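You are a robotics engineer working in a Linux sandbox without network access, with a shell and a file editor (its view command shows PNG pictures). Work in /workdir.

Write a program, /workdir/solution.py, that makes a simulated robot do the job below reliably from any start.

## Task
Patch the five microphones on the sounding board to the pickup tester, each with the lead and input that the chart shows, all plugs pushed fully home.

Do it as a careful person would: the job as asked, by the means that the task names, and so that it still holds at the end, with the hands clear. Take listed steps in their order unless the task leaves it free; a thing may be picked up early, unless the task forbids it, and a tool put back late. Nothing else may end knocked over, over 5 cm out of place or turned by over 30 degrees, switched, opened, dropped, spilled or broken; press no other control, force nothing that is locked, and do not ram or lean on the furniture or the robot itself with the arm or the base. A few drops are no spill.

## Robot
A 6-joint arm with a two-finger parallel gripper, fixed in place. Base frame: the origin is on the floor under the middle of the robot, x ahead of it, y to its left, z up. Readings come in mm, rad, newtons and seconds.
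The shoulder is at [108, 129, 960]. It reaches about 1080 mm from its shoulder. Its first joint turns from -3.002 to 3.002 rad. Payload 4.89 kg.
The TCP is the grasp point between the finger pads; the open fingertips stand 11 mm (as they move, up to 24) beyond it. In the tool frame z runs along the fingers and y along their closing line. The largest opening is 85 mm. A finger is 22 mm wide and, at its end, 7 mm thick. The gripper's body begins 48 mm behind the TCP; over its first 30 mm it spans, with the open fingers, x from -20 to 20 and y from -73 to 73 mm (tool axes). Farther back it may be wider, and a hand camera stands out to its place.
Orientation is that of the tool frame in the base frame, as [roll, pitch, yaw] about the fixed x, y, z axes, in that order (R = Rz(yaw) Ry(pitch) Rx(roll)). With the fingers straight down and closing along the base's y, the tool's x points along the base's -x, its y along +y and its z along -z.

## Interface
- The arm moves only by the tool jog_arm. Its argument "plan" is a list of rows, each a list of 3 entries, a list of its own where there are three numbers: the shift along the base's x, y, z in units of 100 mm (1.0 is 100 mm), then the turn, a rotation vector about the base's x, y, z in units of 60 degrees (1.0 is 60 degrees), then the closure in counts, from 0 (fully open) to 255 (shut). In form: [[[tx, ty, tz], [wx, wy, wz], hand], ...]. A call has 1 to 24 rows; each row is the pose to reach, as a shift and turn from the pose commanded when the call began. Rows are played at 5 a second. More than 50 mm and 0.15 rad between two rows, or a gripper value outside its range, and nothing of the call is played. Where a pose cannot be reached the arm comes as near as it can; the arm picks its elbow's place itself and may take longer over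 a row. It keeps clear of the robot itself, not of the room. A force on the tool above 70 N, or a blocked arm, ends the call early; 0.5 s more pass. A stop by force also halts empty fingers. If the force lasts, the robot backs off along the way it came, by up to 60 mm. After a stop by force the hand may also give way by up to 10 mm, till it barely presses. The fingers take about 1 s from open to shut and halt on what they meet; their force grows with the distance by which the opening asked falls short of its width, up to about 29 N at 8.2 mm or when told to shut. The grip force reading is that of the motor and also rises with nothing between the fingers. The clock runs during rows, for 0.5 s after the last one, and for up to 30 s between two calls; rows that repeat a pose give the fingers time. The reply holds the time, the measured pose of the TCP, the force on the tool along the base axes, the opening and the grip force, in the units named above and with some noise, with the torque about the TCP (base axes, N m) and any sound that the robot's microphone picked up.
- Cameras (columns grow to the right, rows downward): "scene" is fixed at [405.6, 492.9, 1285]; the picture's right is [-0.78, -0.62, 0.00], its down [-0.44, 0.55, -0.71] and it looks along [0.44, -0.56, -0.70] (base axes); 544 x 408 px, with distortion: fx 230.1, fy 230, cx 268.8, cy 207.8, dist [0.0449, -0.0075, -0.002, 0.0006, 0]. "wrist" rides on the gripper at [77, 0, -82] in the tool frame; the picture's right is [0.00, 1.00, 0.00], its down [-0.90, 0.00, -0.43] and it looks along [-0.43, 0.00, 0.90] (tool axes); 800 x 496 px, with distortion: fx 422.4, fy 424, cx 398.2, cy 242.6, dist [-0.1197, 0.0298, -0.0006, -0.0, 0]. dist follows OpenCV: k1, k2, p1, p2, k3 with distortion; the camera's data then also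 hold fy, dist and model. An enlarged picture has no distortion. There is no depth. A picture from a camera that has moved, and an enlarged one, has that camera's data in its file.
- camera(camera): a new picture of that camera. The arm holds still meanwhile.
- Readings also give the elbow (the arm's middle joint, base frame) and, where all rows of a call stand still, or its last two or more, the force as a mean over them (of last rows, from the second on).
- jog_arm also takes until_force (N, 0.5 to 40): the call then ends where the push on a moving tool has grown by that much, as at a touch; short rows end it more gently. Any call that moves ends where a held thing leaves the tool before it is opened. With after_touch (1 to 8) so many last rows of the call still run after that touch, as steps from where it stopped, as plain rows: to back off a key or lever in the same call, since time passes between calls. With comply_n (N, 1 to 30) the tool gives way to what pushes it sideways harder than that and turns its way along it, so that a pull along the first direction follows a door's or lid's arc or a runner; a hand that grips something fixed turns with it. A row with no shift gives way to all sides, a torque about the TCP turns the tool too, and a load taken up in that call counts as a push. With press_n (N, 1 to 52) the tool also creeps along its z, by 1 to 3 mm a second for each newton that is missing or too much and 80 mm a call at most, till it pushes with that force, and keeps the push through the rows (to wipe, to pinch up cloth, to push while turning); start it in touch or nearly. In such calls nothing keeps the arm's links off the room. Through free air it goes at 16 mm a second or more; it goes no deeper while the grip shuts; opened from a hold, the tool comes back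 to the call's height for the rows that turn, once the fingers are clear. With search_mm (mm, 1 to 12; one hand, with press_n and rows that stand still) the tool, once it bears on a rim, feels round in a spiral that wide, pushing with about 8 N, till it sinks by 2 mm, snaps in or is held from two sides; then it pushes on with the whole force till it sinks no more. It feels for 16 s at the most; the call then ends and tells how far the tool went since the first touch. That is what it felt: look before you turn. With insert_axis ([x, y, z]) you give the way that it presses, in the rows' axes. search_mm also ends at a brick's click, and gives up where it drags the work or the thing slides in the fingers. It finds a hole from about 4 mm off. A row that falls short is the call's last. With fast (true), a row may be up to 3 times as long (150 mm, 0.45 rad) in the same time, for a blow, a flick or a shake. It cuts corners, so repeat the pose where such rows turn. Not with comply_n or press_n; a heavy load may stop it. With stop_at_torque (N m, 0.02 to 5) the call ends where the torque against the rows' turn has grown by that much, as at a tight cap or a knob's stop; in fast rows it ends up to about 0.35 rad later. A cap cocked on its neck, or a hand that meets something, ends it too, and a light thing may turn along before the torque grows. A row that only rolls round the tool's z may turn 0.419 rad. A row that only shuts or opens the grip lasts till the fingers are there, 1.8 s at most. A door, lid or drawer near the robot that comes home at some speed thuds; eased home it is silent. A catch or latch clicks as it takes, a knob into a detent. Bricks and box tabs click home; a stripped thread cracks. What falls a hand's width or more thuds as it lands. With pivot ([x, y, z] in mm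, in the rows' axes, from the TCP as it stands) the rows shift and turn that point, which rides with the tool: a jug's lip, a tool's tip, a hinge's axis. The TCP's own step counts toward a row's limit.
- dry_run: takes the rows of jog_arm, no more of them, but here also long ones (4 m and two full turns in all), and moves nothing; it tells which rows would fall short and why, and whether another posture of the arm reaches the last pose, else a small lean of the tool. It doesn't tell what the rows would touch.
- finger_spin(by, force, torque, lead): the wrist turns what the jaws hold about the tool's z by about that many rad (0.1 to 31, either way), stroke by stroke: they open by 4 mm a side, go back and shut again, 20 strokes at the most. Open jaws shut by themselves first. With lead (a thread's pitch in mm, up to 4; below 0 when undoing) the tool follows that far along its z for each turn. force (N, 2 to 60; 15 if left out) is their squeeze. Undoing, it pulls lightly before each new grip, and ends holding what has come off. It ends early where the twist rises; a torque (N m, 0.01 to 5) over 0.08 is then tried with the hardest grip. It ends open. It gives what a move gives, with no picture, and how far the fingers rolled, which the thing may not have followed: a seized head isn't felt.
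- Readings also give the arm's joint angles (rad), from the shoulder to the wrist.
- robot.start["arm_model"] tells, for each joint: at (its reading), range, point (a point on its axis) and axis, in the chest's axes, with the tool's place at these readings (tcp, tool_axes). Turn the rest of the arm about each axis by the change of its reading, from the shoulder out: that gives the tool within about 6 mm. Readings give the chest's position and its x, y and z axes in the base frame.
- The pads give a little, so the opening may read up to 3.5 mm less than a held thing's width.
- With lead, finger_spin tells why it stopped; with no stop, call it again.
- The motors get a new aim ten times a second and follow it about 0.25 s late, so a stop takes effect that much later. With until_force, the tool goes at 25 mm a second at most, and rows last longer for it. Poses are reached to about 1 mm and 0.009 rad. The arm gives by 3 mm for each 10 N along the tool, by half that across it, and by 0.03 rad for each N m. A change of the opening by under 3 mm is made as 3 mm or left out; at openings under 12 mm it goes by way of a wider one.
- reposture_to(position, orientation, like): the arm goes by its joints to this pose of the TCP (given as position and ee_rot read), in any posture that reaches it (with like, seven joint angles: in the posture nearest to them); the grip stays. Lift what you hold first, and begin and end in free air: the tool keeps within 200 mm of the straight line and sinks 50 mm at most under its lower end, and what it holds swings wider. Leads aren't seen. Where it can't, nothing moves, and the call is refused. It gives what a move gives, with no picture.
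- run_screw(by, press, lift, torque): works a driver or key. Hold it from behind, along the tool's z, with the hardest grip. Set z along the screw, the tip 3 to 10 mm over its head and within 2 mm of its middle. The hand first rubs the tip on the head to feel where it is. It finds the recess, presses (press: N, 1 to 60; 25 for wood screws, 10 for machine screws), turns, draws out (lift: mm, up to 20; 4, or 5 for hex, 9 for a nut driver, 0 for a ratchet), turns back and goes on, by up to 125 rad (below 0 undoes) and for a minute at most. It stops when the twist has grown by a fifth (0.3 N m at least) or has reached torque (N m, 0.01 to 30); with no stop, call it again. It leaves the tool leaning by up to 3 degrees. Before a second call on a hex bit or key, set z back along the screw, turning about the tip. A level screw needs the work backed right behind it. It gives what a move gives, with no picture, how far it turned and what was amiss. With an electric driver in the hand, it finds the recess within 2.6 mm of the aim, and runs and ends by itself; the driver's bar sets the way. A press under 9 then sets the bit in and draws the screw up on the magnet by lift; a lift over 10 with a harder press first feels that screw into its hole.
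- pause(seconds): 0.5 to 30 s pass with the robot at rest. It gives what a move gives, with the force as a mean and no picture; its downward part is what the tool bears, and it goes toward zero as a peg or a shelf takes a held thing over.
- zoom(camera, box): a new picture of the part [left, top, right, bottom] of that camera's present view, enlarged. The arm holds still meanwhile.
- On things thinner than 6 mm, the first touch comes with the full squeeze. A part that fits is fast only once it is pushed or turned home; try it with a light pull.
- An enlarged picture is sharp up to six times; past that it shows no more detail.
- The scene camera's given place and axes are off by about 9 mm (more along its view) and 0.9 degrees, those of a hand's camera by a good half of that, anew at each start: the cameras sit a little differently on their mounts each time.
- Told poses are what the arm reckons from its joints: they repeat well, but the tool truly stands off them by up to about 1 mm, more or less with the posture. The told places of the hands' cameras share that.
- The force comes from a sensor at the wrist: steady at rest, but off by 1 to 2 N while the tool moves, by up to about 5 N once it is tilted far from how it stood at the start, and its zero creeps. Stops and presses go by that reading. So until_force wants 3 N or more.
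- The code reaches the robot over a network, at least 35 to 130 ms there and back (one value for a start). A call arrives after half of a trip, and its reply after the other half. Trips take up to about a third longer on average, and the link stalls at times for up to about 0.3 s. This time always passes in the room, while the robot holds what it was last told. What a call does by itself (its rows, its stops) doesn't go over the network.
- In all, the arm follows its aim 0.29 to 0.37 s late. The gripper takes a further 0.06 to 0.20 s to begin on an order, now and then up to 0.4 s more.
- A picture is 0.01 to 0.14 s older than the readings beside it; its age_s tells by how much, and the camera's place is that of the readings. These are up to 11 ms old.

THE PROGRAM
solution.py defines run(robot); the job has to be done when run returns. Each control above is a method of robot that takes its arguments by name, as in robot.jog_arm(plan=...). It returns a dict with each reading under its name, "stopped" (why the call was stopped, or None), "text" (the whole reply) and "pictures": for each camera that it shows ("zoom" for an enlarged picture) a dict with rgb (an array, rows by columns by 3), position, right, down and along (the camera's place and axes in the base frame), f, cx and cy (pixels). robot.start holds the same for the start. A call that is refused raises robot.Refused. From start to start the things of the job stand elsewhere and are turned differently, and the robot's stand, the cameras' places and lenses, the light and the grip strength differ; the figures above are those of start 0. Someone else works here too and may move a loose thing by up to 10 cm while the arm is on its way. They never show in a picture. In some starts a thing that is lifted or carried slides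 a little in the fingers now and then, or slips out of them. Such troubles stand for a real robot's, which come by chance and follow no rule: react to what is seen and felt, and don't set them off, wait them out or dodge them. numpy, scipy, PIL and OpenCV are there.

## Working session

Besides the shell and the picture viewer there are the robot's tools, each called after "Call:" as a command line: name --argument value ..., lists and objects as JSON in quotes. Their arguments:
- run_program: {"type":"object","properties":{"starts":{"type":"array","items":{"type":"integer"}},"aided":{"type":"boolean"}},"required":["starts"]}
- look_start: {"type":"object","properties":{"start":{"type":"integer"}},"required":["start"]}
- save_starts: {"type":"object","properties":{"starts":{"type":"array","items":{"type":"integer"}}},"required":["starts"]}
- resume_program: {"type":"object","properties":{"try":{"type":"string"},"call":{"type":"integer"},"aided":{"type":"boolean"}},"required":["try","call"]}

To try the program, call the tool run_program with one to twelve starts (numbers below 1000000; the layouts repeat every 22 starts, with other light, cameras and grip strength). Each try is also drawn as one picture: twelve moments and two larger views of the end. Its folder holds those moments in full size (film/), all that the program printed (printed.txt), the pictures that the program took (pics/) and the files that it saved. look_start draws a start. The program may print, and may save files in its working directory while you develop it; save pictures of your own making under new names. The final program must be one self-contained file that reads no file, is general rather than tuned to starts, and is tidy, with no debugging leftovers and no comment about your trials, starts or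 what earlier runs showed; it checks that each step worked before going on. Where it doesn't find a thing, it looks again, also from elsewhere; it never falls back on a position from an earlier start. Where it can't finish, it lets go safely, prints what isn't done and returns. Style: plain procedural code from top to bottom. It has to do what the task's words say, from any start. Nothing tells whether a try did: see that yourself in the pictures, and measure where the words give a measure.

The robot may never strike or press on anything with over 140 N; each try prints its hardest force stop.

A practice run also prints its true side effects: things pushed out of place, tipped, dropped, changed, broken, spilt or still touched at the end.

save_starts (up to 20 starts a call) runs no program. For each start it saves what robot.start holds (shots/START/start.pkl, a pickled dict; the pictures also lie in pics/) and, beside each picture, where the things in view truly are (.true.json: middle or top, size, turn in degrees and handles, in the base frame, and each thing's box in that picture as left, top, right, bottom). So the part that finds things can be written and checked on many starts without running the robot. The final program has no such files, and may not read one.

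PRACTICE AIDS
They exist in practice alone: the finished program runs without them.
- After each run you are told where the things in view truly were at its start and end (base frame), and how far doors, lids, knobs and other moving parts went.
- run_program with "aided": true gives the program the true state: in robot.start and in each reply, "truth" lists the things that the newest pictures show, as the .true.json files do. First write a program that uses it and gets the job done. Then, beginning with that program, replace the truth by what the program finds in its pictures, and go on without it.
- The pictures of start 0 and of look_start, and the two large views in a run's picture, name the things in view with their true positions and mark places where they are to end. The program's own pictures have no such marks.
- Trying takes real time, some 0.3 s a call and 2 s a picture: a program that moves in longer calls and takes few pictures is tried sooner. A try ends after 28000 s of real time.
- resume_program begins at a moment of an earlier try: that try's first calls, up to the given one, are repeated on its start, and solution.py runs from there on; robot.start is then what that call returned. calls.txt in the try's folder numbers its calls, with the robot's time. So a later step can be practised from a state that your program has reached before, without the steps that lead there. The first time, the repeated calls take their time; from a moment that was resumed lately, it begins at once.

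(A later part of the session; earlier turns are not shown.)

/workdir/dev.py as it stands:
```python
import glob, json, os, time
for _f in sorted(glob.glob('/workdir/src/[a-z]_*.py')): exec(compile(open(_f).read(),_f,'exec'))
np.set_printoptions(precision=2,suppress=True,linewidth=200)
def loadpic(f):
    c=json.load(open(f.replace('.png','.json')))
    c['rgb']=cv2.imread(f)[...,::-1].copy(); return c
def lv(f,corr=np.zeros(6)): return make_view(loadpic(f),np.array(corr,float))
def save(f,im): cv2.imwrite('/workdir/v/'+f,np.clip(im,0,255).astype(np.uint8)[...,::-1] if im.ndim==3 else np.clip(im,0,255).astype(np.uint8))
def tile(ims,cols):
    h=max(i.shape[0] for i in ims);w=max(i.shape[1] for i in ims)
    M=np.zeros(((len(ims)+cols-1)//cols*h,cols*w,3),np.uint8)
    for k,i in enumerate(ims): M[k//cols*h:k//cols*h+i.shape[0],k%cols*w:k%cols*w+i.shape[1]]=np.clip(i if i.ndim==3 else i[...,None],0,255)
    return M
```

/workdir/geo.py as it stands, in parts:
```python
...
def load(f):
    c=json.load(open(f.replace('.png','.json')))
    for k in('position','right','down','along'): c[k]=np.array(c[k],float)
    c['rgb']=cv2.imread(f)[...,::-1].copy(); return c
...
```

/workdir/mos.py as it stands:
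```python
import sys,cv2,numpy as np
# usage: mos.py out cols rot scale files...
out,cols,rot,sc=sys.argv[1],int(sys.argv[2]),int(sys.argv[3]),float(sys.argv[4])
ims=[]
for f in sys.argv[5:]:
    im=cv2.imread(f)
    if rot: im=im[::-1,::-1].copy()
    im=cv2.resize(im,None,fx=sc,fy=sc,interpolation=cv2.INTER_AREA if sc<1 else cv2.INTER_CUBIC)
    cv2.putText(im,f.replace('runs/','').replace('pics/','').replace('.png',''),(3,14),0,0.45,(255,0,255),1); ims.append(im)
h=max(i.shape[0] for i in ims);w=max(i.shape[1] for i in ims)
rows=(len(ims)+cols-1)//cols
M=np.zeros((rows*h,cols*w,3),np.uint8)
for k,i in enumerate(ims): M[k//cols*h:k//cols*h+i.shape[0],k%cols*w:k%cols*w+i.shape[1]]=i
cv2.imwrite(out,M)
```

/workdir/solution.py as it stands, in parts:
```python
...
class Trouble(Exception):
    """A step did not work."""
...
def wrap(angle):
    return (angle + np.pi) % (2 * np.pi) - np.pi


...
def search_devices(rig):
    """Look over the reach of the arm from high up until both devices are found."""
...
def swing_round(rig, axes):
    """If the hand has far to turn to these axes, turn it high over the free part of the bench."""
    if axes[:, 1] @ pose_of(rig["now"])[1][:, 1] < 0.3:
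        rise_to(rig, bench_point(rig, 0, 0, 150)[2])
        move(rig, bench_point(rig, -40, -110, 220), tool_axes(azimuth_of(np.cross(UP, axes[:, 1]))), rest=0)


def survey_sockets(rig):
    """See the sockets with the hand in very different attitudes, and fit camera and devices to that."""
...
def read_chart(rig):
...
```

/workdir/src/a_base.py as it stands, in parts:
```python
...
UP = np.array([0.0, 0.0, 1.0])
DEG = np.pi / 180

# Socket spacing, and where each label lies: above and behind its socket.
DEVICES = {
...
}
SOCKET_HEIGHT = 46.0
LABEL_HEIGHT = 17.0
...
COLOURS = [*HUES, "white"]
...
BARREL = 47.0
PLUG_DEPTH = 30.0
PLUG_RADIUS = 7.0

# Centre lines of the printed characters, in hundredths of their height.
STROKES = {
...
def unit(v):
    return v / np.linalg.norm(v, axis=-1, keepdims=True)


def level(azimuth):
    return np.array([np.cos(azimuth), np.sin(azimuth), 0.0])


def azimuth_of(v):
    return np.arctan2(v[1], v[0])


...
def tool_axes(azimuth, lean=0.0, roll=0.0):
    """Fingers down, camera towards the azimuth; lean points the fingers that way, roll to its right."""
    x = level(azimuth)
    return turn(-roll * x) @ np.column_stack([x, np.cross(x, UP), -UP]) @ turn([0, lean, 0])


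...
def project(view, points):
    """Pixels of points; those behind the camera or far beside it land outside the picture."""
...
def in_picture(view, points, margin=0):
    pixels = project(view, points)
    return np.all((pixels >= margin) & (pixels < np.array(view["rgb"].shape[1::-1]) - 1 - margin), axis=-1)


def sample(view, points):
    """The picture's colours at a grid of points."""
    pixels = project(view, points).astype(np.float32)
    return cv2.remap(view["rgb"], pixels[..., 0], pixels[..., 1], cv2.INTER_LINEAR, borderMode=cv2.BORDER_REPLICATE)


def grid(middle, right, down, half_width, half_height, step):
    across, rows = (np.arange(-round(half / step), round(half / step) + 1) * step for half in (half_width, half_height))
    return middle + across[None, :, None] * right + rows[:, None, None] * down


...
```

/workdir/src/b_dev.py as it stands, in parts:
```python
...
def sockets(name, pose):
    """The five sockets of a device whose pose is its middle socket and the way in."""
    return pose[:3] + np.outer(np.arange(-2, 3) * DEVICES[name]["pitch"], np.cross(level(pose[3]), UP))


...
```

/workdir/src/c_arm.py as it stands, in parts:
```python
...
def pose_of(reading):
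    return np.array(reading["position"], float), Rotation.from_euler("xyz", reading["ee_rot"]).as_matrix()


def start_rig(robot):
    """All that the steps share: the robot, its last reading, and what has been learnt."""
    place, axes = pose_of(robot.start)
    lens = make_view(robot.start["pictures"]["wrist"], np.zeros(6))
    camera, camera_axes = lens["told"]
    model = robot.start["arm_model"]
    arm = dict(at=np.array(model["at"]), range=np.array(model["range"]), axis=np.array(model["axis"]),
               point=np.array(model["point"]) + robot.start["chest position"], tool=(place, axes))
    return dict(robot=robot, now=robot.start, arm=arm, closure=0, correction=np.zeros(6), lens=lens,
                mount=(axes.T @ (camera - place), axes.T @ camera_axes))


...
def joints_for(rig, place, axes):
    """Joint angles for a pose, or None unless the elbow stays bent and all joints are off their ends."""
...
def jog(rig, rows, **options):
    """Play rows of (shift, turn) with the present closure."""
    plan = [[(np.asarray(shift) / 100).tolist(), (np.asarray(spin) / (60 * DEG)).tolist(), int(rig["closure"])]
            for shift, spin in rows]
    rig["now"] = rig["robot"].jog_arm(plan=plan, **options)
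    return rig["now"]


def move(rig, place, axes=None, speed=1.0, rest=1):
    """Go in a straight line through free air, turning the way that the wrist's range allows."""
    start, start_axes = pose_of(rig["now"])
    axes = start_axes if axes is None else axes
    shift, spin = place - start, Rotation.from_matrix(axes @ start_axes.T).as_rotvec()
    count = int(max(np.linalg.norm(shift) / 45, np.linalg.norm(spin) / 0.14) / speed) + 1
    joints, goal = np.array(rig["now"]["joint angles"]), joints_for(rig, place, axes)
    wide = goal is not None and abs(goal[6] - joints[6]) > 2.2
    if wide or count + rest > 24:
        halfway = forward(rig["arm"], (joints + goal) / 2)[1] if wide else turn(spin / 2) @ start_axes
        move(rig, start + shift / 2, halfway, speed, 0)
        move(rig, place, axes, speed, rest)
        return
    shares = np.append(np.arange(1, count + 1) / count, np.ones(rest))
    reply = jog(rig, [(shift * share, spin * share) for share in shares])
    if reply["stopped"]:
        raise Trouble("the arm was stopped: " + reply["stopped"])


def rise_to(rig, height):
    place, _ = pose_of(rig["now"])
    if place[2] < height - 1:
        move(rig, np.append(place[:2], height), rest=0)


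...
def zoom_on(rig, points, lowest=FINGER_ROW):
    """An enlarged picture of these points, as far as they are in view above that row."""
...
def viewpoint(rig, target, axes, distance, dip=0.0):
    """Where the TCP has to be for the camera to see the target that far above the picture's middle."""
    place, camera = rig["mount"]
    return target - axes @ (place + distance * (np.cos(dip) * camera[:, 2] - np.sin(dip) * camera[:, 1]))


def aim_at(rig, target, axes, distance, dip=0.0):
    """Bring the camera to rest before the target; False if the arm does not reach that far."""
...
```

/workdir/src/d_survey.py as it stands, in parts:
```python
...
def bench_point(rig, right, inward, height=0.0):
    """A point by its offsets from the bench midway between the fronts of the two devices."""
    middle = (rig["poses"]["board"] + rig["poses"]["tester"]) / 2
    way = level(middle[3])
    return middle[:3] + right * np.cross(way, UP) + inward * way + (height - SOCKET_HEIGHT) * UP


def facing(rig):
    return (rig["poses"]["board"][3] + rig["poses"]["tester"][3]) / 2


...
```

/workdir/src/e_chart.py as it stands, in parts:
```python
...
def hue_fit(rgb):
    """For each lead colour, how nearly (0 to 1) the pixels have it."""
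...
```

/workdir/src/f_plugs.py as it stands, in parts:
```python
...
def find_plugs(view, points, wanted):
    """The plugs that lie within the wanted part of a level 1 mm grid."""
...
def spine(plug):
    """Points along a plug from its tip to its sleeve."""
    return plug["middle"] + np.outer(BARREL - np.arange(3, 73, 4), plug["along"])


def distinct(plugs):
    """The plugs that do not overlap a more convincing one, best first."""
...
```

View /workdir/v/a.png

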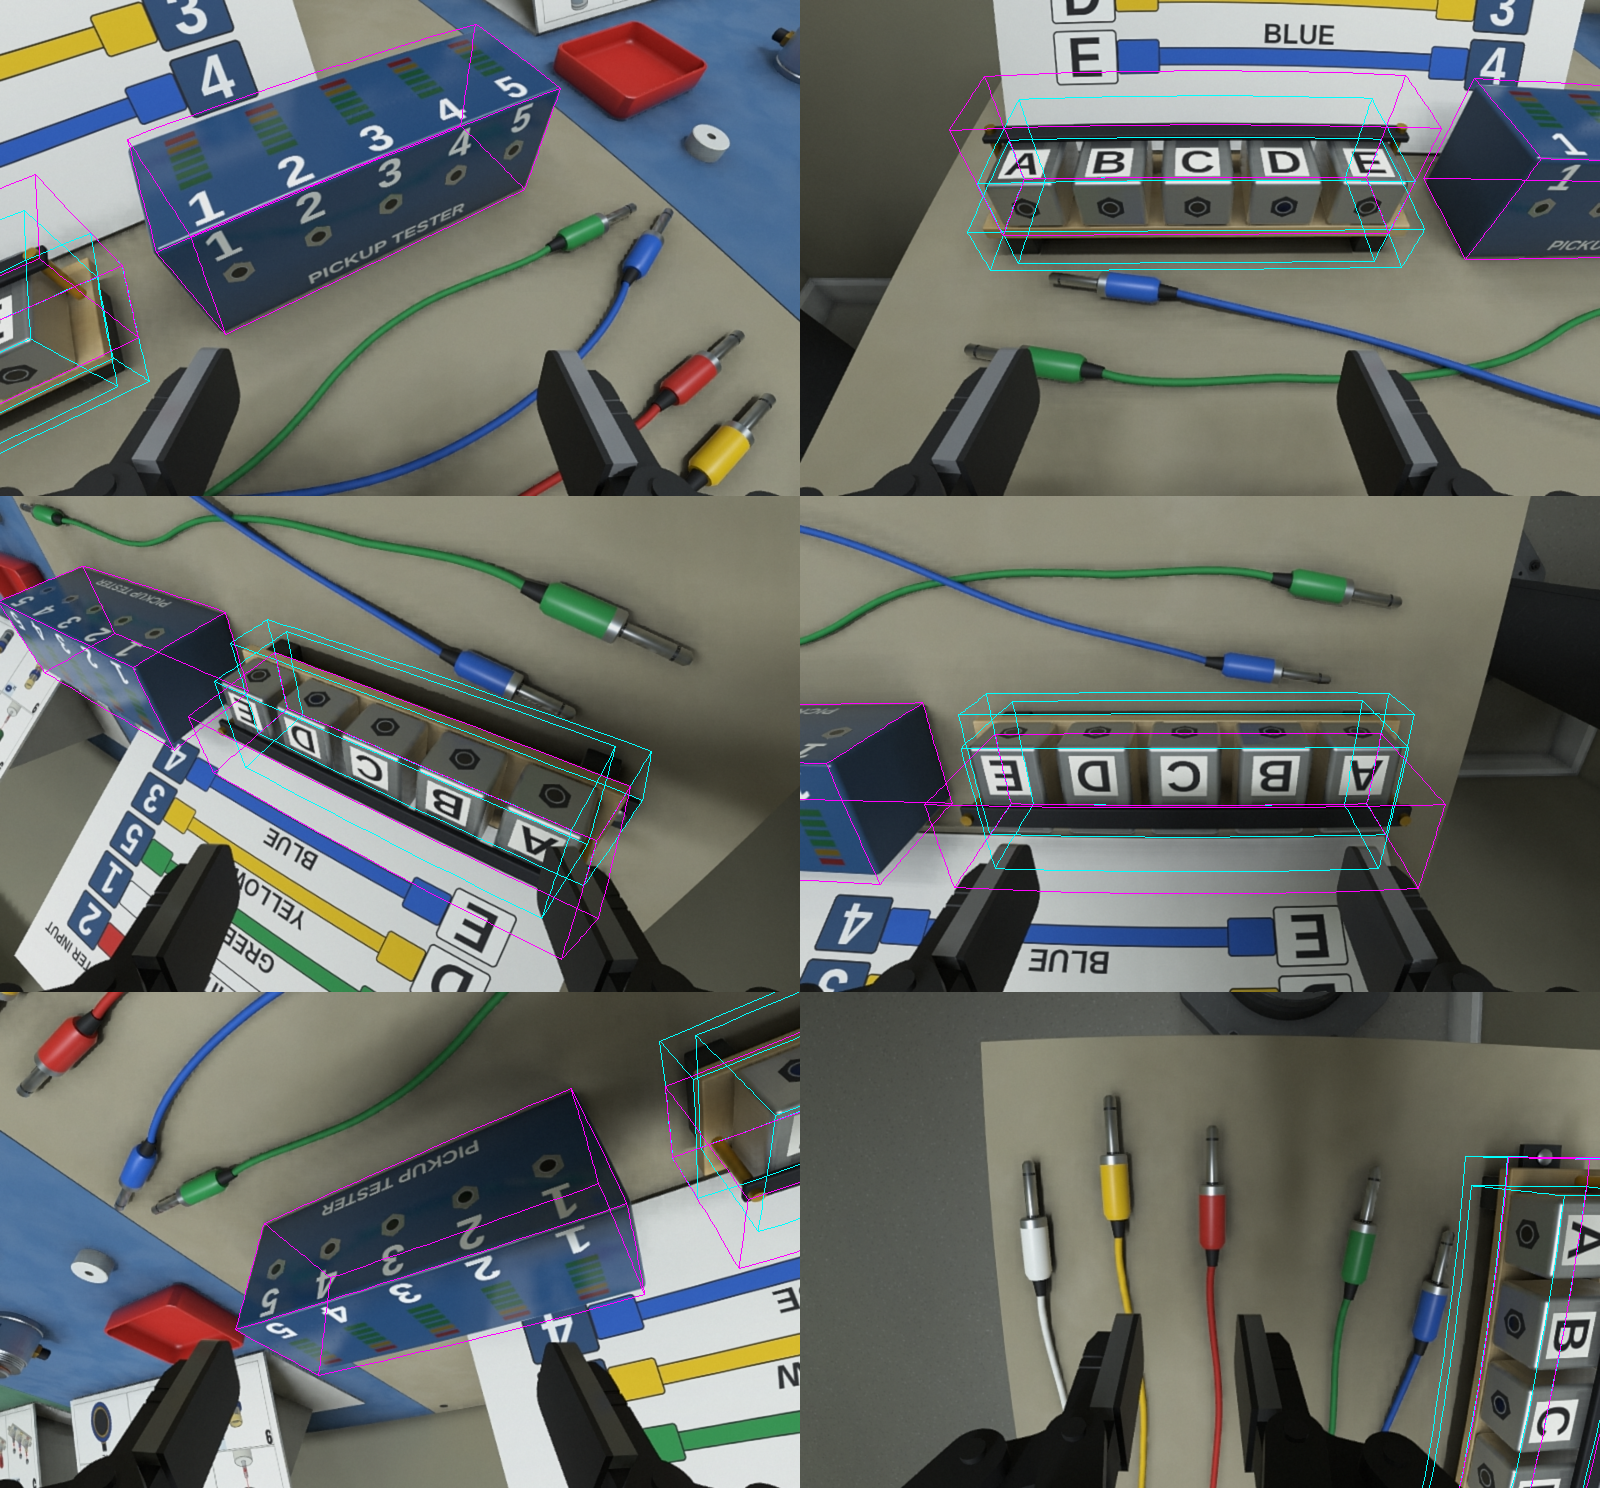

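```bash
cd /workdir && python3 - <<'EOF'
s=open('/workdir/src/a_base.py').read()
a=s.index('# Socket spacing'); b=s.index('SOCKET_HEIGHT =')
s=s[:a]+'''# Socket spacing; where each label lies, above and behind its socket, and whether it is dark or bright;
# and the blocks that make up the device: half length, front, and top above the sockets.
DEVICES = {
    "board": dict(labels="ABCDE", pitch=44.0, top=17.0, back=15.5, ink=-1,
                  blocks=[(116, -5, -12), (105, 0, 18), (116, 25, 30)]),
    "tester": dict(labels="12345", pitch=40.0, top=34.0, back=11.0, ink=1, blocks=[(103, 0, 34)]),
}
'''+s[b:]
s=s.replace('''# Centre lines of the printed''','''# The gripper by height above its fingertips: half width when shut, share of the opening, half depth.
GRIPPER = np.array([(0, 7, 1, 11), (10, 7, 1, 11), (20, 13, 1, 11), (34, 17, 1, 12), (38, 18, 1, 20), (46, 30, 1, 20),
                    (51, 32, 1, 20), (80, 51, 0.7, 20), (92, 60, 0.5, 20), (110, 60, 0.5, 38)])
FINGERTIP = 23.8
FULL_OPENING = 85.0
SOLE_GAP = 0.6

# Centre lines of the printed''')
open('/workdir/src/a_base.py','w').write(s)
EOF
cat > src/g_plan.py <<'EOF'
# ---------------------------------------------------------- planning a grasp

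def hand_outline(rig, opening):
    """Points on the outside of the gripper and its camera, in the tool frame."""
    rise = np.arange(0, 111, 3.0)
    wide, share, deep = (np.interp(rise, GRIPPER[:, 0], GRIPPER[:, i]) for i in (1, 2, 3))
    ring = [(x, y) for x in (-1, 0, 1) for y in (-1, -0.5, 0, 0.5, 1) if 1 in (abs(x), abs(y))]
    gripper = [np.column_stack([x * deep, y * (wide + share * opening / 2), FINGERTIP - rise]) for x, y in ring]
    camera = rig["mount"][0] + np.array(list(itertools.product((-25, 0, 25), (-25, 0, 25), (-25, 8))))
    return np.vstack([*gripper, camera])


def clearance(rig, points):
    """The least distance of the points from the devices and from the plugs that stick in them."""
    distances = []
    for name, pose in rig["poses"].items():
        inward = level(pose[3])
        local = ((points - pose[:3]) @ np.column_stack([np.cross(inward, UP), inward, UP]))[:, None]
        boxes = [[(-half, front, -100), (half, 75, top)] for half, front, top in DEVICES[name]["blocks"]]
        for colour in rig["plugged"][name]:
            offset = (rig["chart"][colour][name] - 2) * DEVICES[name]["pitch"]
            boxes += [[(offset - r, -length, -100), (offset + r, 0, r)] for r, length in ((7, 32), (3, 46))]
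        low, high = np.array(boxes).transpose(1, 0, 2)
        distances.append(np.linalg.norm(np.maximum(np.maximum(low - local, local - high), 0), axis=-1).min())
    return min(distances)


def hand_fits(rig, place, axes, opening, margin=2.0):
    return (clearance(rig, place + hand_outline(rig, opening) @ axes.T) >= margin
            and joints_for(rig, place, axes) is not None)


def socket_of(rig, colour, name):
    """The socket that the chart gives to that lead on that device, and the way in."""
    pose = rig["poses"][name]
    return sockets(name, pose)[rig["chart"][colour][name]], level(pose[3])


def holding_pose(hold, tip, azimuth, roll):
    """The tool's pose that lays the held plug level along the azimuth, with its tip there."""
    middle, along = hold
    axes = tool_axes(azimuth + np.arcsin(along[1]), np.arctan2(along[2], along[0]), roll)
    return tip - axes @ (middle + BARREL * along), axes


def insertion_roll(rig, hold, colour, name):
    """The least roll about the held plug with which the hand can push it home, or None."""
    socket, inward = socket_of(rig, colour, name)
    for roll in np.array([0, 6, -6, 12, -12, 18, -18, 24, -24]) * DEG:
        place, axes = holding_pose(hold, socket + PLUG_DEPTH * inward, azimuth_of(inward), roll)
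        if all(joints_for(rig, place + shift, axes) is not None for shift in (10 * inward, 50 * (UP - inward))):
            return roll if hand_fits(rig, place, axes, 20, 1.0) else None
    return None


def cord_maps(view, points):
    """For each colour, where a lead of it lies on a level 1 mm grid."""
    colours = sample(view, points)
    bench = cv2.medianBlur(colours.astype(np.uint8), 35).astype(np.float32)
    change = np.log((colours + 15) / (bench + 15))
    maps = (hue_fit(colours) > 0.5) & (np.linalg.norm(change, axis=2) > 0.25)[..., None]
    maps[..., -1] &= change.min(axis=2) > 0.25
    return ndimage.binary_opening(maps, np.ones((2, 2, 1))) & in_picture(view, points)[..., None]


def clutter_near(view, plug, plugs):
    """Points of other leads around a plug."""
    points = grid(plug["middle"] - 2 * UP, plug["along"], np.cross(plug["along"], UP), 60, 50, 1.0)
    found = cord_maps(view, points)
    own = cdist(points.reshape(-1, 3), spine(plug)).min(axis=1).reshape(points.shape[:2]) < 9
    found[own, COLOURS.index(plug["colour"])] = False
    found[own, -1] = False
    others = [spine(other)[:9] + shift * np.cross(other["along"], UP) for other in plugs if other is not plug
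              for shift in np.linspace(-3, 3, 12)]
    return np.vstack([points[found.any(axis=2)], *others])


def grasp_options(rig, plug, clutter):
    """Ways to take a lying plug with the camera over its tip, best first."""
    options = []
    for twist, lean, roll in itertools.product((0, -8, 8, -16, 16, -24, 24), range(0, 46, 5), range(-20, 21, 5)):
        opening = 20 + 0.45 * abs(twist)
        axes = tool_axes(azimuth_of(plug["along"]) + twist * DEG, lean * DEG, roll * DEG)
        sole = 11 * abs(axes[2, 0]) + (opening / 2 + 7) * abs(axes[2, 1])
        depth = (PLUG_RADIUS - SOLE_GAP - sole) / -axes[2, 2]
        bite = np.clip(depth + np.linspace(-11, 11, 12) * np.tan(lean * DEG), -2, 4).mean()
        for spot in (43, 46, 49, 52):
            point = plug["middle"] + (BARREL - spot) * plug["along"]
            forward, sideways = np.abs((clutter - point) @ np.column_stack([axes[:, 0], axes[:, 1]])).T
            beside = forward < 13
            trapped = np.sum(beside & (sideways < opening / 2 + 1)) / 12 + np.sum(beside & (sideways < opening / 2 + 8)) / 40
            cost = 1.5 * (4 - bite) + trapped + abs(twist) / 12 + abs(lean - 10) / 25 + abs(spot - 49 + lean / 10) / 10
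            options.append(dict(place=point - (FINGERTIP - depth) * axes[:, 2], axes=axes, opening=opening, bite=bite,
                                trapped=trapped, cost=cost + abs(roll) / 20, twist=twist, lean=lean, roll=roll,
                                hold=(np.array([0, 0, FINGERTIP - depth]) + (spot - BARREL) * np.array([np.cos(lean * DEG), 0, np.sin(lean * DEG)]),
                                      np.array([np.cos(lean * DEG), 0, np.sin(lean * DEG)]))))
    return sorted(options, key=lambda option: option["cost"])


def approach_of(axes):
    """The way up from a grasp: square to the plug, midway between the fingers."""
    across = unit(np.cross(UP, axes[:, 1]))
    return unit(np.cross(axes[:, 1], across))


def plan_grasp(rig, plug, clutter, name):
    """The best grasp of the plug that the arm reaches and from which it can be put into that device."""
    for option in grasp_options(rig, plug, clutter):
        place, axes = option["place"], option["axes"]
        if option["cost"] > 14:
            break
        if (hand_fits(rig, place, axes, option["opening"])
                and hand_fits(rig, place + 60 * approach_of(axes), axes, option["opening"])
                and (name is None or insertion_roll(rig, option["hold"], plug["colour"], name) is not None)):
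            return option
    return None


EOF
cat > t12.py <<'EOF'
from dev import *
import pickle
class R: pass
def offline(s):
    rb=R(); rb.start=pickle.load(open(f'shots/{s}/start.pkl','rb')); rig=start_rig(rb)
    if os.path.exists('runs/011_start%d/rig.pkl'%s):
        rig.update(pickle.load(open('runs/011_start%d/rig.pkl'%s,'rb'))); P=rig['P']
    else:
        rig.update(pickle.load(open('runs/010_start%d/cal.pkl'%s,'rb'))); w=level(facing(rig)); r=np.cross(w,UP)
        v=lv(sorted(glob.glob('runs/010_start%d/pics/*wrist.png'%s))[-3],rig['correction'])
        pts=grid(bench_point(rig,0,-130,7),r,-w,400,170,1.0); rel=pts-bench_point(rig,0,0)
        P=distinct(find_plugs(v,pts,((rel@w<0)|(rel@r>250))&(project(v,pts)[...,1]<290)))
    rig['chart']={c:dict(board=b,tester=t) for c,b,t in (('red',0,1),('white',1,0),('green',2,4),('yellow',3,2),('blue',4,3))}
    rig['plugged']=dict(board=[],tester=[])
    return rig,P[:10]
if __name__=='__main__':
  for s in range(22):
    if s==8: continue
    rig,P=offline(s); w=level(facing(rig)); r=np.cross(w,UP); o=bench_point(rig,0,0); out=[]; t=time.time()
    for p in sorted(P,key=lambda p:-(p['middle']-o)@w):
        u,ww=(p['middle']-o)@r,(p['middle']-o)@w
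        g=plan_grasp(rig,p,np.zeros((0,3)),'board' if u<0 else 'tester')
        if g is None or g['bite']<2.5: out.append('%s(%.0f,%.0f):'%(p['colour'][0],u,ww)+('--' if g is None else 't%d l%d r%d b%.1f'%(g['twist'],g['lean'],g['roll'],g['bite'])))
    print(s,'%.0fs'%(time.time()-t),' | '.join(out))
EOF
python3 t12.py
```

```text
0 2s y(309,-180):t0 l20 r0 b2.2
1 1s 
2 4s b(-135,-17):-- | g(284,-44):t0 l20 r0 b2.2 | b(300,-86):t0 l25 r0 b1.5
3 1s 
4 2s g(-234,-29):t0 l0 r15 b2.1 | g(215,-36):t0 l5 r-15 b1.1 | w(271,-232):t0 l20 r0 b2.2
5 1s 
6 2s 
7 2s g(-213,-14):-- | g(237,-33):t0 l0 r-20 b0.6
9 2s g(-201,-27):t0 l0 r20 b0.6 | w(266,-240):t0 l20 r0 b2.2
10 1s 
11 1s 
12 4s g(273,-20):t8 l30 r-20 b-1.8 | r(298,-142):t0 l30 r0 b1.0
13 1s 
14 3s b(-151,-37):t0 l0 r15 b2.1 | g(292,-50):t0 l20 r0 b2.2 | b(285,-94):t0 l20 r0 b2.2
15 1s 
16 1s b(-171,-22):t0 l15 r20 b-1.3
17 1s g(228,-28):t0 l0 r-20 b0.6
18 1s b(-245,-16):-- | b(204,-38):t0 l0 r-15 b2.1
19 1s 
20 1s 
21 3s g(214,-31):t0 l5 r-20 b-0.3 | g(-234,-32):t0 l0 r15 b2.1 | w(308,-234):t0 l40 r0 b0.4
```

```bash
cd /workdir && python3 - <<'EOF'
s=open('/workdir/src/c_arm.py').read()
s=s.replace('''def move(rig, place, axes=None, speed=1.0, rest=1):
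    """Go in a straight line through free air, turning the way that the wrist's range allows."""''','''def move(rig, place, axes=None, rest=1, **options):
    """Go in a straight line through free air, turning the way that the wrist's range allows."""''')
s=s.replace("np.linalg.norm(spin) / 0.14) / speed) + 1","np.linalg.norm(spin) / (0.07 if options else 0.14))) + 1")
s=s.replace("halfway, speed, 0)","halfway, 0, **options)").replace("axes, speed, rest)","axes, rest, **options)")
s=s.replace("for share in shares])","for share in shares], **options)")
s=s.replace('''def rise_to(''','''def feel(rig, shift, force, step):
    """Go on in short steps until the tool meets that force; True if it did."""
    count = min(24, int(np.linalg.norm(shift) / step) + 1)
    rows = [(shift * (i + 1) / count, np.zeros(3)) for i in range(count)]
    return jog(rig, rows, until_force=force)["stopped"] is not None


def stand(rig, rows=3):
    return jog(rig, [(np.zeros(3), np.zeros(3))] * rows)


def set_opening(rig, opening):
    rig["closure"] = round(255 * (1 - opening / FULL_OPENING))
    return stand(rig)["width"]


def rise_to(''')
s=s.replace("correction=np.zeros(6), lens=lens,\n","correction=np.zeros(6), lens=lens,\n                plugged={name: [] for name in DEVICES},\n")
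open('/workdir/src/c_arm.py','w').write(s)
EOF
cat > src/h_look.py <<'EOF'
# ------------------------------------------------------------ finding the leads

def bench_offsets(rig, points):
    """How far points lie to the right of and behind the middle of the devices' fronts."""
    inward = level(facing(rig))
    return np.moveaxis((points - bench_point(rig, 0, 0)) @ np.column_stack([np.cross(inward, UP), inward]), -1, 0)


def seated_plug(rig, colour, name):
    socket, inward = socket_of(rig, colour, name)
    return dict(colour=colour, middle=socket + (PLUG_DEPTH - BARREL) * inward, along=inward)


def loose_plugs(rig, view, points):
    """The plugs that lie on this patch of the bench, clear of the devices and not seated."""
    right, inward = bench_offsets(rig, points)
    found = find_plugs(view, points, (inward < 0) | (abs(right) > 245))
    for name, colours in rig["plugged"].items():
        for colour in colours:
            seated = project(view, spine(seated_plug(rig, colour, name))[7:])
            reach = 8 * view["focal"][0] / np.linalg.norm(view["place"] - points.mean(axis=(0, 1)))
            found = [plug for plug in found if cdist([project(view, plug["middle"])], seated).min() > reach]
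    return [plug for plug in found if plug["score"] > 0.3]


def look_over_bench(rig, swing=0.0):
    """All loose plugs, seen from high over the bench."""
    inward = level(facing(rig))
    axes = tool_axes(facing(rig) + swing, 33 * DEG)
    rise_to(rig, bench_point(rig, 0, 0, 150)[2])
    swing_round(rig, axes)
    aim_at(rig, bench_point(rig, 0, -125), axes, 470, 12 * DEG)
    plugs = []
    for right in (-200, 200):
        points = grid(bench_point(rig, right, -125, PLUG_RADIUS), np.cross(inward, UP), -inward, 230, 165, 1.0)
        plugs += loose_plugs(rig, zoom_on(rig, points[::10, ::10]), points)
    return distinct(plugs)


def look_closely(rig, plug):
    """The plug as it lies now, seen from straight above, with the clutter around it; None if it is gone."""
    rise_to(rig, bench_point(rig, 0, 0, 130)[2])
    for lean, twist in itertools.product((17, 27, 37, 47), (0, 15, -15, 30, -30, 60, -60)):
        axes = tool_axes(azimuth_of(plug["along"]) + twist * DEG, lean * DEG)
        if aim_at(rig, plug["middle"], axes, 250, 9 * DEG):
            points = grid(plug["middle"], plug["along"], np.cross(plug["along"], UP), 75, 65, 1.0)
            view = zoom_on(rig, points[::10, ::10])
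            plugs = distinct(loose_plugs(rig, view, points))
            same = [other for other in plugs if other["colour"] == plug["colour"]
                    and np.linalg.norm(other["middle"] - plug["middle"]) < 30]
            return (same[0], clutter_near(view, same[0], plugs)) if same else None
    return None


EOF
cat > src/i_act.py <<'EOF'
# ------------------------------------------------------------ handling a plug

def in_hand(rig, hold):
    """The plug's pose in the base frame, from its pose in the tool frame."""
    place, axes = pose_of(rig["now"])
    return dict(middle=place + axes @ hold[0], along=axes @ hold[1])


def held_picture(rig, hold):
    plug = in_hand(rig, hold)
    return zoom_on(rig, grid(plug["middle"] + 10 * plug["along"], plug["along"], pose_of(rig["now"])[1][:, 1], 52, 26, 26), 495)


def take(rig, plug, grasp):
    """Close the fingers on a lying plug; gives its pose in the tool frame."""
    place, axes, up = grasp["place"], grasp["axes"], approach_of(grasp["axes"])
    set_opening(rig, grasp["opening"])
    move(rig, place + 110 * up, axes, rest=0)
    move(rig, place + 50 * up, axes, rest=0)
    move(rig, place + 14 * up, axes, rest=2, until_force=8)
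    hit = feel(rig, place - pose_of(rig["now"])[0], 4, 1.0)
    log('down', hit, pose_of(rig["now"])[0] - place, rig["now"]["ft_force"], rig["now"]["width"])
    width = set_opening(rig, 0)
    log('shut', width, rig["now"]["ft_force"], rig["now"]["gripper_force"])
    if not 11 < width < 15.5:
        raise Trouble("the fingers did not close on the plug")
    now, now_axes = pose_of(rig["now"])
    middle, along = grasp["hold"]
    lost = (plug["middle"] - now) @ now_axes - middle
    return middle + lost * [1, 0, 1], along


def carry(rig, hold, colour, name, roll):
    """Bring the held plug before its socket."""
    socket, inward = socket_of(rig, colour, name)
    place, axes = pose_of(rig["now"])
    place = place + 55 * approach_of(axes)
    move(rig, place, rest=0, until_force=15)
    too_near = bench_offsets(rig, place)[1] + 80
    if too_near > 0:
        move(rig, place - too_near * inward, rest=0, until_force=15)
    move(rig, *holding_pose(hold, socket - 30 * inward + 20 * UP, azimuth_of(inward), roll), rest=0, until_force=15)
    move(rig, *holding_pose(hold, socket - 9 * inward, azimuth_of(inward), roll), rest=3, until_force=15)


def depth_in(rig, hold, colour, name):
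    socket, inward = socket_of(rig, colour, name)
    plug = in_hand(rig, hold)
    return (plug["middle"] + BARREL * plug["along"] - socket) @ inward


def push_home(rig, hold, colour, name, roll):
    socket, inward = socket_of(rig, colour, name)
    move(rig, *holding_pose(hold, socket - 4 * inward, azimuth_of(inward), roll), rest=2)
    hit = feel(rig, 12 * inward, 7, 1.0)
    log('enter', hit, depth_in(rig, hold, colour, name), rig["now"]["ft_force"])
    if depth_in(rig, hold, colour, name) < 4:
        raise Trouble("missed")
    hit = feel(rig, 36 * inward, 22, 1.5)
    log('push', hit, depth_in(rig, hold, colour, name), np.array(rig["now"]["ft_force"]) @ inward, rig["now"]["ft_force"], "snap" in rig["now"]["text"])


def let_go(rig):
    _, axes = pose_of(rig["now"])
    set_opening(rig, 23)
    move(rig, pose_of(rig["now"])[0] + 50 * approach_of(axes), rest=0)


EOF
cat > exp/log.py <<'EOF'
def log(*a):
    print(*[np.round(x, 1).tolist() if isinstance(x, (np.ndarray, list, float, np.floating)) else x for x in a], file=LOGF, flush=True)
LOGF = open('log.txt', 'w')
def keep(rig, tag, **k):
    import pickle
    r = {a: b for a, b in rig['now'].items() if a != 'pictures'}
    with open('keep.pkl', 'ab') as f: pickle.dump(dict(k, tag=tag, now=r, **{x: rig.get(x) for x in ('poses', 'correction', 'mount', 'chart')}, plugged={a: list(b) for a, b in rig['plugged'].items()}), f)
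EOF
cat > exp/e4.py <<'EOF'
def run(robot):
    rig=start_rig(robot)
    search_devices(rig)
    survey_sockets(rig)
    rig['chart']=read_chart(rig)
    skip=[]
    for n in range(14):
        plugs=look_over_bench(rig)
        todo=[]
        for p in plugs:
            c=p['colour']; free=[d for d in DEVICES if c not in rig['plugged'][d]]
            u,w=bench_offsets(rig,p['middle'])
            if not free: continue
            name=free[0] if len(free)==1 else 'board' if u<0 else 'tester'
            if (c,name) in skip: continue
            first=(name=='board')==(c in('red','white'))
            rank=np.mean([bench_offsets(rig,q['middle'])[1] for q in plugs if q['colour']==c])
            todo.append((-rank-1000*(len(free)==1)-first,p,name))
        log('seen',' '.join('%s(%.0f,%.0f,%.0f)%.2f'%(p['colour'][0],*bench_offsets(rig,p['middle']),wrap(azimuth_of(p['along'])-facing(rig))/DEG,p['score']) for p in plugs))
        if not todo: break
        _,p,name=min(todo,key=lambda t:t[0]); c=p['colour']
        try:
            seen=look_closely(rig,p)
            if not seen: raise Trouble('gone')
            p,clutter=seen
            g=plan_grasp(rig,p,clutter,name)
            if not g: raise Trouble('no grasp')
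            log('==',c,name,{k:round(float(g[k]),1) for k in ('twist','lean','roll','bite','trapped')})
            hold=take(rig,p,g)
            keep(rig,'shut',hold=hold,colour=c,view=dict(held_picture(rig,hold),rgb=None))
            roll=insertion_roll(rig,g['hold'],c,name)
            carry(rig,hold,c,name,roll)
            log('carried',rig['now']['width'],roll/DEG)
            keep(rig,'pre',hold=hold,colour=c,name=name,view=dict(held_picture(rig,hold),rgb=None))
            push_home(rig,hold,c,name,roll)
            rig['plugged'][name].append(c)
            let_go(rig)
        except Trouble as e:
            log('trouble',c,name,str(e)); skip.append((c,name))
            let_go(rig)
    print(rig['plugged'])
EOF
cat > mk.sh <<'EOF'
#!/bin/bash
cd /workdir; cat src/[a-y]_*.py ${@:-src/z_run.py} > solution.py; python3 -m py_compile solution.py
EOF
./mk.sh exp/log.py exp/e4.py
```

```text
(no output)
```

Call:
run_program --starts '[3,21]'

```text
start 3: the program ran to its end; ended at 514 s after 258 calls; force stops 0; side effects: none; picture: runs/012_start3/film.png
truly, at the start (base frame, mm): red patch lead middle [605.0, 353.0, 743.0]; red jack plug middle [439.0, 185.0, 747.0], turned -49.0 degrees; red jack plug middle [773.0, 520.0, 747.0], turned -49.0 degrees; white patch lead middle [710.0, 345.0, 743.0]; white jack plug middle [538.0, 182.0, 747.0], turned -51.0 degrees; white jack plug middle [882.0, 507.0, 747.0], turned -50.0 degrees; green patch lead middle [576.0, 461.0, 743.0]; green jack plug middle [409.0, 293.0, 747.0], turned -49.0 degrees; green jack plug middle [744.0, 628.0, 747.0], turned -49.0 degrees; yellow patch lead middle [655.0, 347.0, 743.0]; yellow jack plug middle [486.0, 181.0, 747.0], turned -50.0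 degrees; yellow jack plug middle [825.0, 512.0, 747.0], turned -49.0 degrees; blue patch lead middle [584.0, 390.0, 743.0]; blue jack plug middle [418.0, 222.0, 747.0], turned -49.0 degrees; blue jack plug middle [752.0, 557.0, 747.0], turned -49.0 degrees
truly, at the end (base frame, mm): red patch lead middle [545.0, 347.0, 769.0]; red jack plug middle [364.0, 304.0, 786.0], turned -144.0 degrees; red jack plug middle [592.0, 525.0, 786.0], turned 43.0 degrees; white patch lead middle [561.0, 335.0, 765.0]; white jack plug middle [395.0, 335.0, 786.0], turned 48.0 degrees; white jack plug middle [560.0, 500.0, 786.0], turned 46.0 degrees; green patch lead middle [598.0, 453.0, 766.0]; green jack plug middle [430.0, 363.0, 786.0], turned -134.0 degrees; green jack plug middle [673.0, 613.0, 786.0], turned -60.0 degrees; yellow patch lead middle [622.0, 395.0, 763.0]; yellow jack plug middle [457.0, 397.0, 786.0], turned 46.0 degrees; yellow jack plug middle [617.0, 557.0, 786.0], turned 42.0 degrees; blue patch lead middle [644.0, 402.0, 752.0]; blue jack plug middle [488.0, 428.0, 786.0], turned -136.0 degrees; blue jack plug middle [677.0, 579.0, 748.0], turned 176.0 degrees
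sockets seen in 7 pictures, misfit 0.09 mm
{'board': ['green', 'blue', 'red', 'yellow', 'white'], 'tester': ['green', 'red', 'yellow', 'white']}

start 21: the program ran to its end; ended at 192 s after 108 calls; force stops 0; side effects: none; picture: runs/012_start21/film.png
truly, at the start (base frame, mm): red patch lead middle [674.0, 341.0, 743.0]; red jack plug middle [507.0, 174.0, 747.0], turned -49.0 degrees; red jack plug middle [842.0, 507.0, 747.0], turned -49.0 degrees; white patch lead middle [806.0, 366.0, 743.0]; white jack plug middle [647.0, 192.0, 747.0], turned -39.0 degrees; green patch lead middle [601.0, 438.0, 743.0]; green jack plug middle [435.0, 270.0, 747.0], turned -49.0 degrees; green jack plug middle [769.0, 606.0, 747.0], turned -49.0 degrees; yellow patch lead middle [724.0, 315.0, 743.0]; yellow jack plug middle [566.0, 139.0, 747.0], turned -46.0 degrees; yellow jack plug middle [883.0, 490.0, 747.0], turned -46.0 degrees; blue patch lead middle [670.0, 397.0, 743.0]; blue jack plug middle [502.0, 230.0, 747.0], turned -50.0 degrees; blue jack plug middle [839.0, 563.0, 747.0], turned -49.0 degrees; patch chart middle [391.0, 657.0, 873.0], turned 43.0 degrees
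truly, at the end (base frame, mm): red patch lead middle [674.0, 341.0, 743.0]; red jack plug middle [507.0, 174.0, 747.0], turned -50.0 degrees; red jack plug middle [842.0, 507.0, 747.0], turned -50.0 degrees; white patch lead middle [806.0, 366.0, 743.0]; white jack plug middle [647.0, 192.0, 747.0], turned -39.0 degrees; white jack plug middle [980.0, 526.0, 747.0], turned -51.0 degrees; green patch lead middle [676.0, 418.0, 754.0]; green jack plug middle [497.0, 366.0, 786.0], turned 44.0 degrees; green jack plug middle [803.0, 607.0, 747.0], turned -16.0 degrees; yellow patch lead middle [724.0, 315.0, 743.0]; yellow jack plug middle [566.0, 139.0, 747.0], turned -46.0 degrees; yellow jack plug middle [883.0, 490.0, 747.0], turned -46.0 degrees; blue patch lead middle [734.0, 436.0, 754.0]; blue jack plug middle [559.0, 428.0, 786.0], turned 41.0 degrees; patch chart middle [391.0, 657.0, 873.0], turned 43.0 degrees
sockets seen in 7 pictures, misfit 0.08 mm
{'board': ['green', 'blue'], 'tester': []}
```

```bash
cd /workdir && cat runs/012_start3/log.txt | cut -c1-190; echo; cut -c1-190 runs/012_start21/log.txt | uniq
```

```text
seen b(-231,-102,88)0.55 w(-175,-215,87)0.55 y(-212,-179,87)0.54 r(-243,-142,88)0.54 g(263,-47,-90)0.52 r(208,-142,-87)0.51 b(219,-100,-87)0.50 w(277,-229,-89)0.50 g(-188,-45,88)0.49 y(238,-
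== green tester {'twist': -24.0, 'lean': 5.0, 'roll': 0.0, 'bite': 4.0, 'trapped': 0.0}
down False [-0.1, -0.2, -0.2] [0.3, -0.7, 0.1] 30.8
shut 13.7 [0.3, -0.6, 0.4] 38.4
carried 13.7 0.0
enter True 5.0 [-1.2, -2.6, -0.3]
push False 31.8 -21.3 [12.8, -17.3, 1.8] True
seen w(-175,-215,86)0.55 y(-212,-179,87)0.54 b(-231,-102,86)0.54 r(-243,-142,87)0.53 w(278,-229,-91)0.53 g(-112,-84,101)0.52 r(208,-142,-88)0.52 b(221,-104,-85)0.51 y(239,-184,-88)0.50
== green board {'twist': 0.0, 'lean': 5.0, 'roll': 0.0, 'bite': 4.0, 'trapped': 1.6}
down False [-0.2, 0.1, 1.6] [-0.3, -0.8, 4.8] 20.4
shut 13.7 [2.0, -2.4, 5.6] 39.1
carried 13.7 0.0
enter False 7.5 [-0.5, -3.1, -0.2]
push True 23.8 10.3 [-8.6, 5.9, 0.0] False
seen w(-174,-215,87)0.56 y(-212,-179,87)0.56 b(-232,-102,86)0.54 r(-242,-142,88)0.54 w(278,-229,-92)0.52 r(209,-142,-87)0.51 y(239,-184,-88)0.49 b(220,-106,-90)0.49
== blue tester {'twist': 0.0, 'lean': 5.0, 'roll': 0.0, 'bite': 4.0, 'trapped': 0.0}
down False [0.0, 0.0, 0.6] [0.1, -0.8, 0.7] 19.6
shut 13.7 [0.4, -1.2, 0.6] 38.1
carried 13.7 0.0
enter True 3.4 [-0.6, -1.7, -0.4]
trouble blue tester missed
seen w(-174,-215,87)0.55 y(-212,-179,87)0.55 r(-243,-142,88)0.54 b(-212,-93,73)0.52 w(278,-229,-92)0.52 r(209,-142,-87)0.52 y(239,-184,-88)0.50 b(188,-38,-24)0.44
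== blue board {'twist': 0.0, 'lean': 5.0, 'roll': 0.0, 'bite': 4.0, 'trapped': 0.0}
down False [-0.1, 0.1, -0.1] [0.0, -1.0, 0.3] 20.4
shut 14.0 [0.1, -0.5, 0.2] 38.4
carried 14.0 0.0
enter True 6.4 [0.1, -1.7, -0.6]
push True 28.3 -4.3 [-0.2, -6.3, -0.8] True
seen w(-174,-214,86)0.56 r(208,-146,-65)0.55 y(-207,-182,76)0.53 y(241,-188,-77)0.53 r(-225,-150,67)0.51 w(276,-229,-91)0.51 b(190,-40,-29)0.44
== red board {'twist': 0.0, 'lean': 5.0, 'roll': 0.0, 'bite': 4.0, 'trapped': 0.0}
down False [-0.3, -0.0, -0.0] [0.6, -0.4, 0.8] 20.4
shut 13.7 [0.8, -0.6, 0.5] 38.1
carried 13.7 0.0
enter False 7.9 [0.7, -4.5, 0.1]
push True 28.0 -2.8 [1.2, -2.7, -1.3] True
seen w(-175,-215,86)0.55 y(241,-188,-78)0.53 w(278,-229,-92)0.52 y(-207,-184,78)0.52 r(154,-154,-83)0.51 b(190,-38,-29)0.47
== red tester {'twist': 0.0, 'lean': 5.0, 'roll': 0.0, 'bite': 4.0, 'trapped': 0.0}
down False [0.6, 0.4, -0.2] [0.2, -0.7, 0.8] 20.4
shut 14.0 [0.6, -0.5, 1.0] 38.6
carried 14.0 0.0
enter False 7.1 [-0.9, -4.8, 0.1]
push True 25.7 8.1 [-6.5, 4.9, -0.7] False
seen w(-175,-214,86)0.55 y(-207,-183,78)0.53 y(241,-188,-78)0.53 w(278,-229,-92)0.52 b(190,-39,-27)0.44
== yellow tester {'twist': 0.0, 'lean': 5.0, 'roll': 0.0, 'bite': 4.0, 'trapped': 0.0}
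down False [0.1, 0.0, 0.4] [0.8, -0.2, 0.0] 20.4
shut 13.7 [0.8, -0.4, -0.2] 38.6
carried 13.7 0.0
enter False 8.2 [0.1, -2.5, -0.3]
push True 30.3 -4.0 [0.1, -5.5, 0.6] True
seen w(-174,-215,87)0.55 y(-238,-140,79)0.54 w(277,-228,-89)0.50 b(190,-39,-28)0.45
== yellow board {'twist': 0.0, 'lean': 5.0, 'roll': 0.0, 'bite': 4.0, 'trapped': 0.0}
down False [0.0, 0.1, -0.1] [0.2, -1.1, 0.1] 20.4
shut 14.0 [0.0, -1.2, 0.7] 39.1
carried 14.0 0.0
enter False 8.4 [-0.1, -1.7, -0.3]
push True 29.6 -2.4 [2.0, -1.4, -0.8] True
seen w(-174,-215,87)0.55 w(278,-229,-92)0.51 b(190,-39,-28)0.45
== white board {'twist': 0.0, 'lean': 5.0, 'roll': 0.0, 'bite': 4.0, 'trapped': 0.0}
down False [-0.0, -0.7, -0.0] [0.1, -1.3, 0.9] 20.4
shut 13.7 [0.5, -1.2, 0.9] 38.4
carried 13.7 0.0
enter False 7.4 [0.6, -3.7, -0.2]
push True 28.1 -2.0 [1.0, -1.8, -1.2] True
seen w(173,-234,-99)0.53 b(190,-39,-27)0.45
== white tester {'twist': 0.0, 'lean': 5.0, 'roll': 0.0, 'bite': 4.0, 'trapped': 0.0}
down False [-0.0, 0.0, -0.4] [0.5, -0.2, 0.7] 20.4
shut 14.0 [0.8, -0.6, 0.8] 39.1
carried 14.0 0.0
enter True 5.4 [0.3, -0.9, -0.2]
push False 32.5 -20.6 [10.5, -18.7, -1.0] True
seen b(190,-39,-28)0.46

seen y(-233,-216,95)0.59 w(-140,-234,102)0.58 r(-252,-150,93)0.57 b(-214,-106,92)0.56 b(234,-109,-92)0.55 r(197,-151,-92)0.52 y(214,-194,-88)0.50 g(214,-30,-88)0.50 g(-235,-31,88)0.50 w(311,
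== green tester {'twist': 0.0, 'lean': 10.0, 'roll': -20.0, 'bite': -1.1, 'trapped': 0.0}
down False [0.3, -0.3, 0.6] [-0.9, 0.4, 0.5] 20.4
shut 13.6 [-0.5, 0.5, 0.7] 32.4
carried 13.6 12.0
enter True 2.6 [0.2, -0.6, -0.4]
trouble green tester missed
seen g(247,-57,-42)0.58 w(283,-118,-138)0.38 w(199,-118,153)0.36 w(389,-203,66)0.31
trouble white tester gone
seen w(-139,-234,101)0.62 y(-233,-215,95)0.58 r(-250,-149,92)0.57 b(-214,-110,89)0.55 r(197,-151,-89)0.54 b(234,-111,-91)0.53 y(214,-194,-86)0.53 g(247,-58,-44)0.51 g(-162,-62,69)0.49 w(-75,
== green board {'twist': 0.0, 'lean': 5.0, 'roll': 0.0, 'bite': 4.0, 'trapped': 0.0}
down False [0.5, 0.2, 0.3] [0.0, 0.8, 0.7] 20.4
shut 13.6 [-0.5, 0.4, 1.3] 32.8
carried 13.6 0.0
enter False 7.1 [0.7, -2.7, 0.4]
push True 26.7 -2.3 [-0.5, -3.8, -0.1] True
seen r(-251,-146,90)0.57 w(-234,14,-59)0.34 w(-33,19,33)0.30
trouble white board gone
seen w(-142,-235,103)0.60 b(-215,-110,89)0.57 r(-253,-148,90)0.54 y(-234,-216,97)0.53
== blue board {'twist': 0.0, 'lean': 5.0, 'roll': 0.0, 'bite': 4.0, 'trapped': 0.0}
down False [0.0, -0.3, 0.3] [-0.1, 0.0, 1.0] 20.4
shut 13.6 [0.1, 0.3, 1.0] 33.3
carried 13.6 0.0
enter False 6.7 [0.3, -2.5, 0.2]
push True 26.6 -2.4 [0.6, -2.8, 0.7] True
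seen w(-260,16,-63)0.39 w(-77,-107,154)0.36 w(5,-102,-142)0.34
```

```bash
cd /workdir && cat > t13.py <<'EOF'
from t12 import *
for s in (3,21,12,0):
    rig,P=offline(s)
    axes=tool_axes(facing(rig),33*DEG); p=viewpoint(rig,bench_point(rig,0,-125),axes,470,12*DEG)
    print(s,p,joints_for(rig,p,axes))
    rig['arm']['range']=rig['arm']['range']*3; rig['arm']['range'][3,0]=-1; print(joints_for(rig,p,axes))
EOF
python3 t13.py; python3 mos.py v/a.png 3 0 0.7 $(ls runs/012_start3/pics/*zoom.png | sed -n '6,7p;11,12p;21,22p;31,32p;51,52p')
```

```text
3 [ 730.47  253.93 1072.85] [0.03 0.75 0.   0.71 1.04 1.16 0.73]
[0.03 0.75 0.   0.71 1.04 1.16 0.73]
21 [ 800.53  252.78 1072.73] None
None
12 [ 836.25  217.16 1072.32] None
None
0 [ 766.94  217.09 1072.84] [-0.01  0.87  0.    0.49  0.92  1.18  0.68]
[-0.01  0.87  0.    0.49  0.92  1.18  0.68]
```

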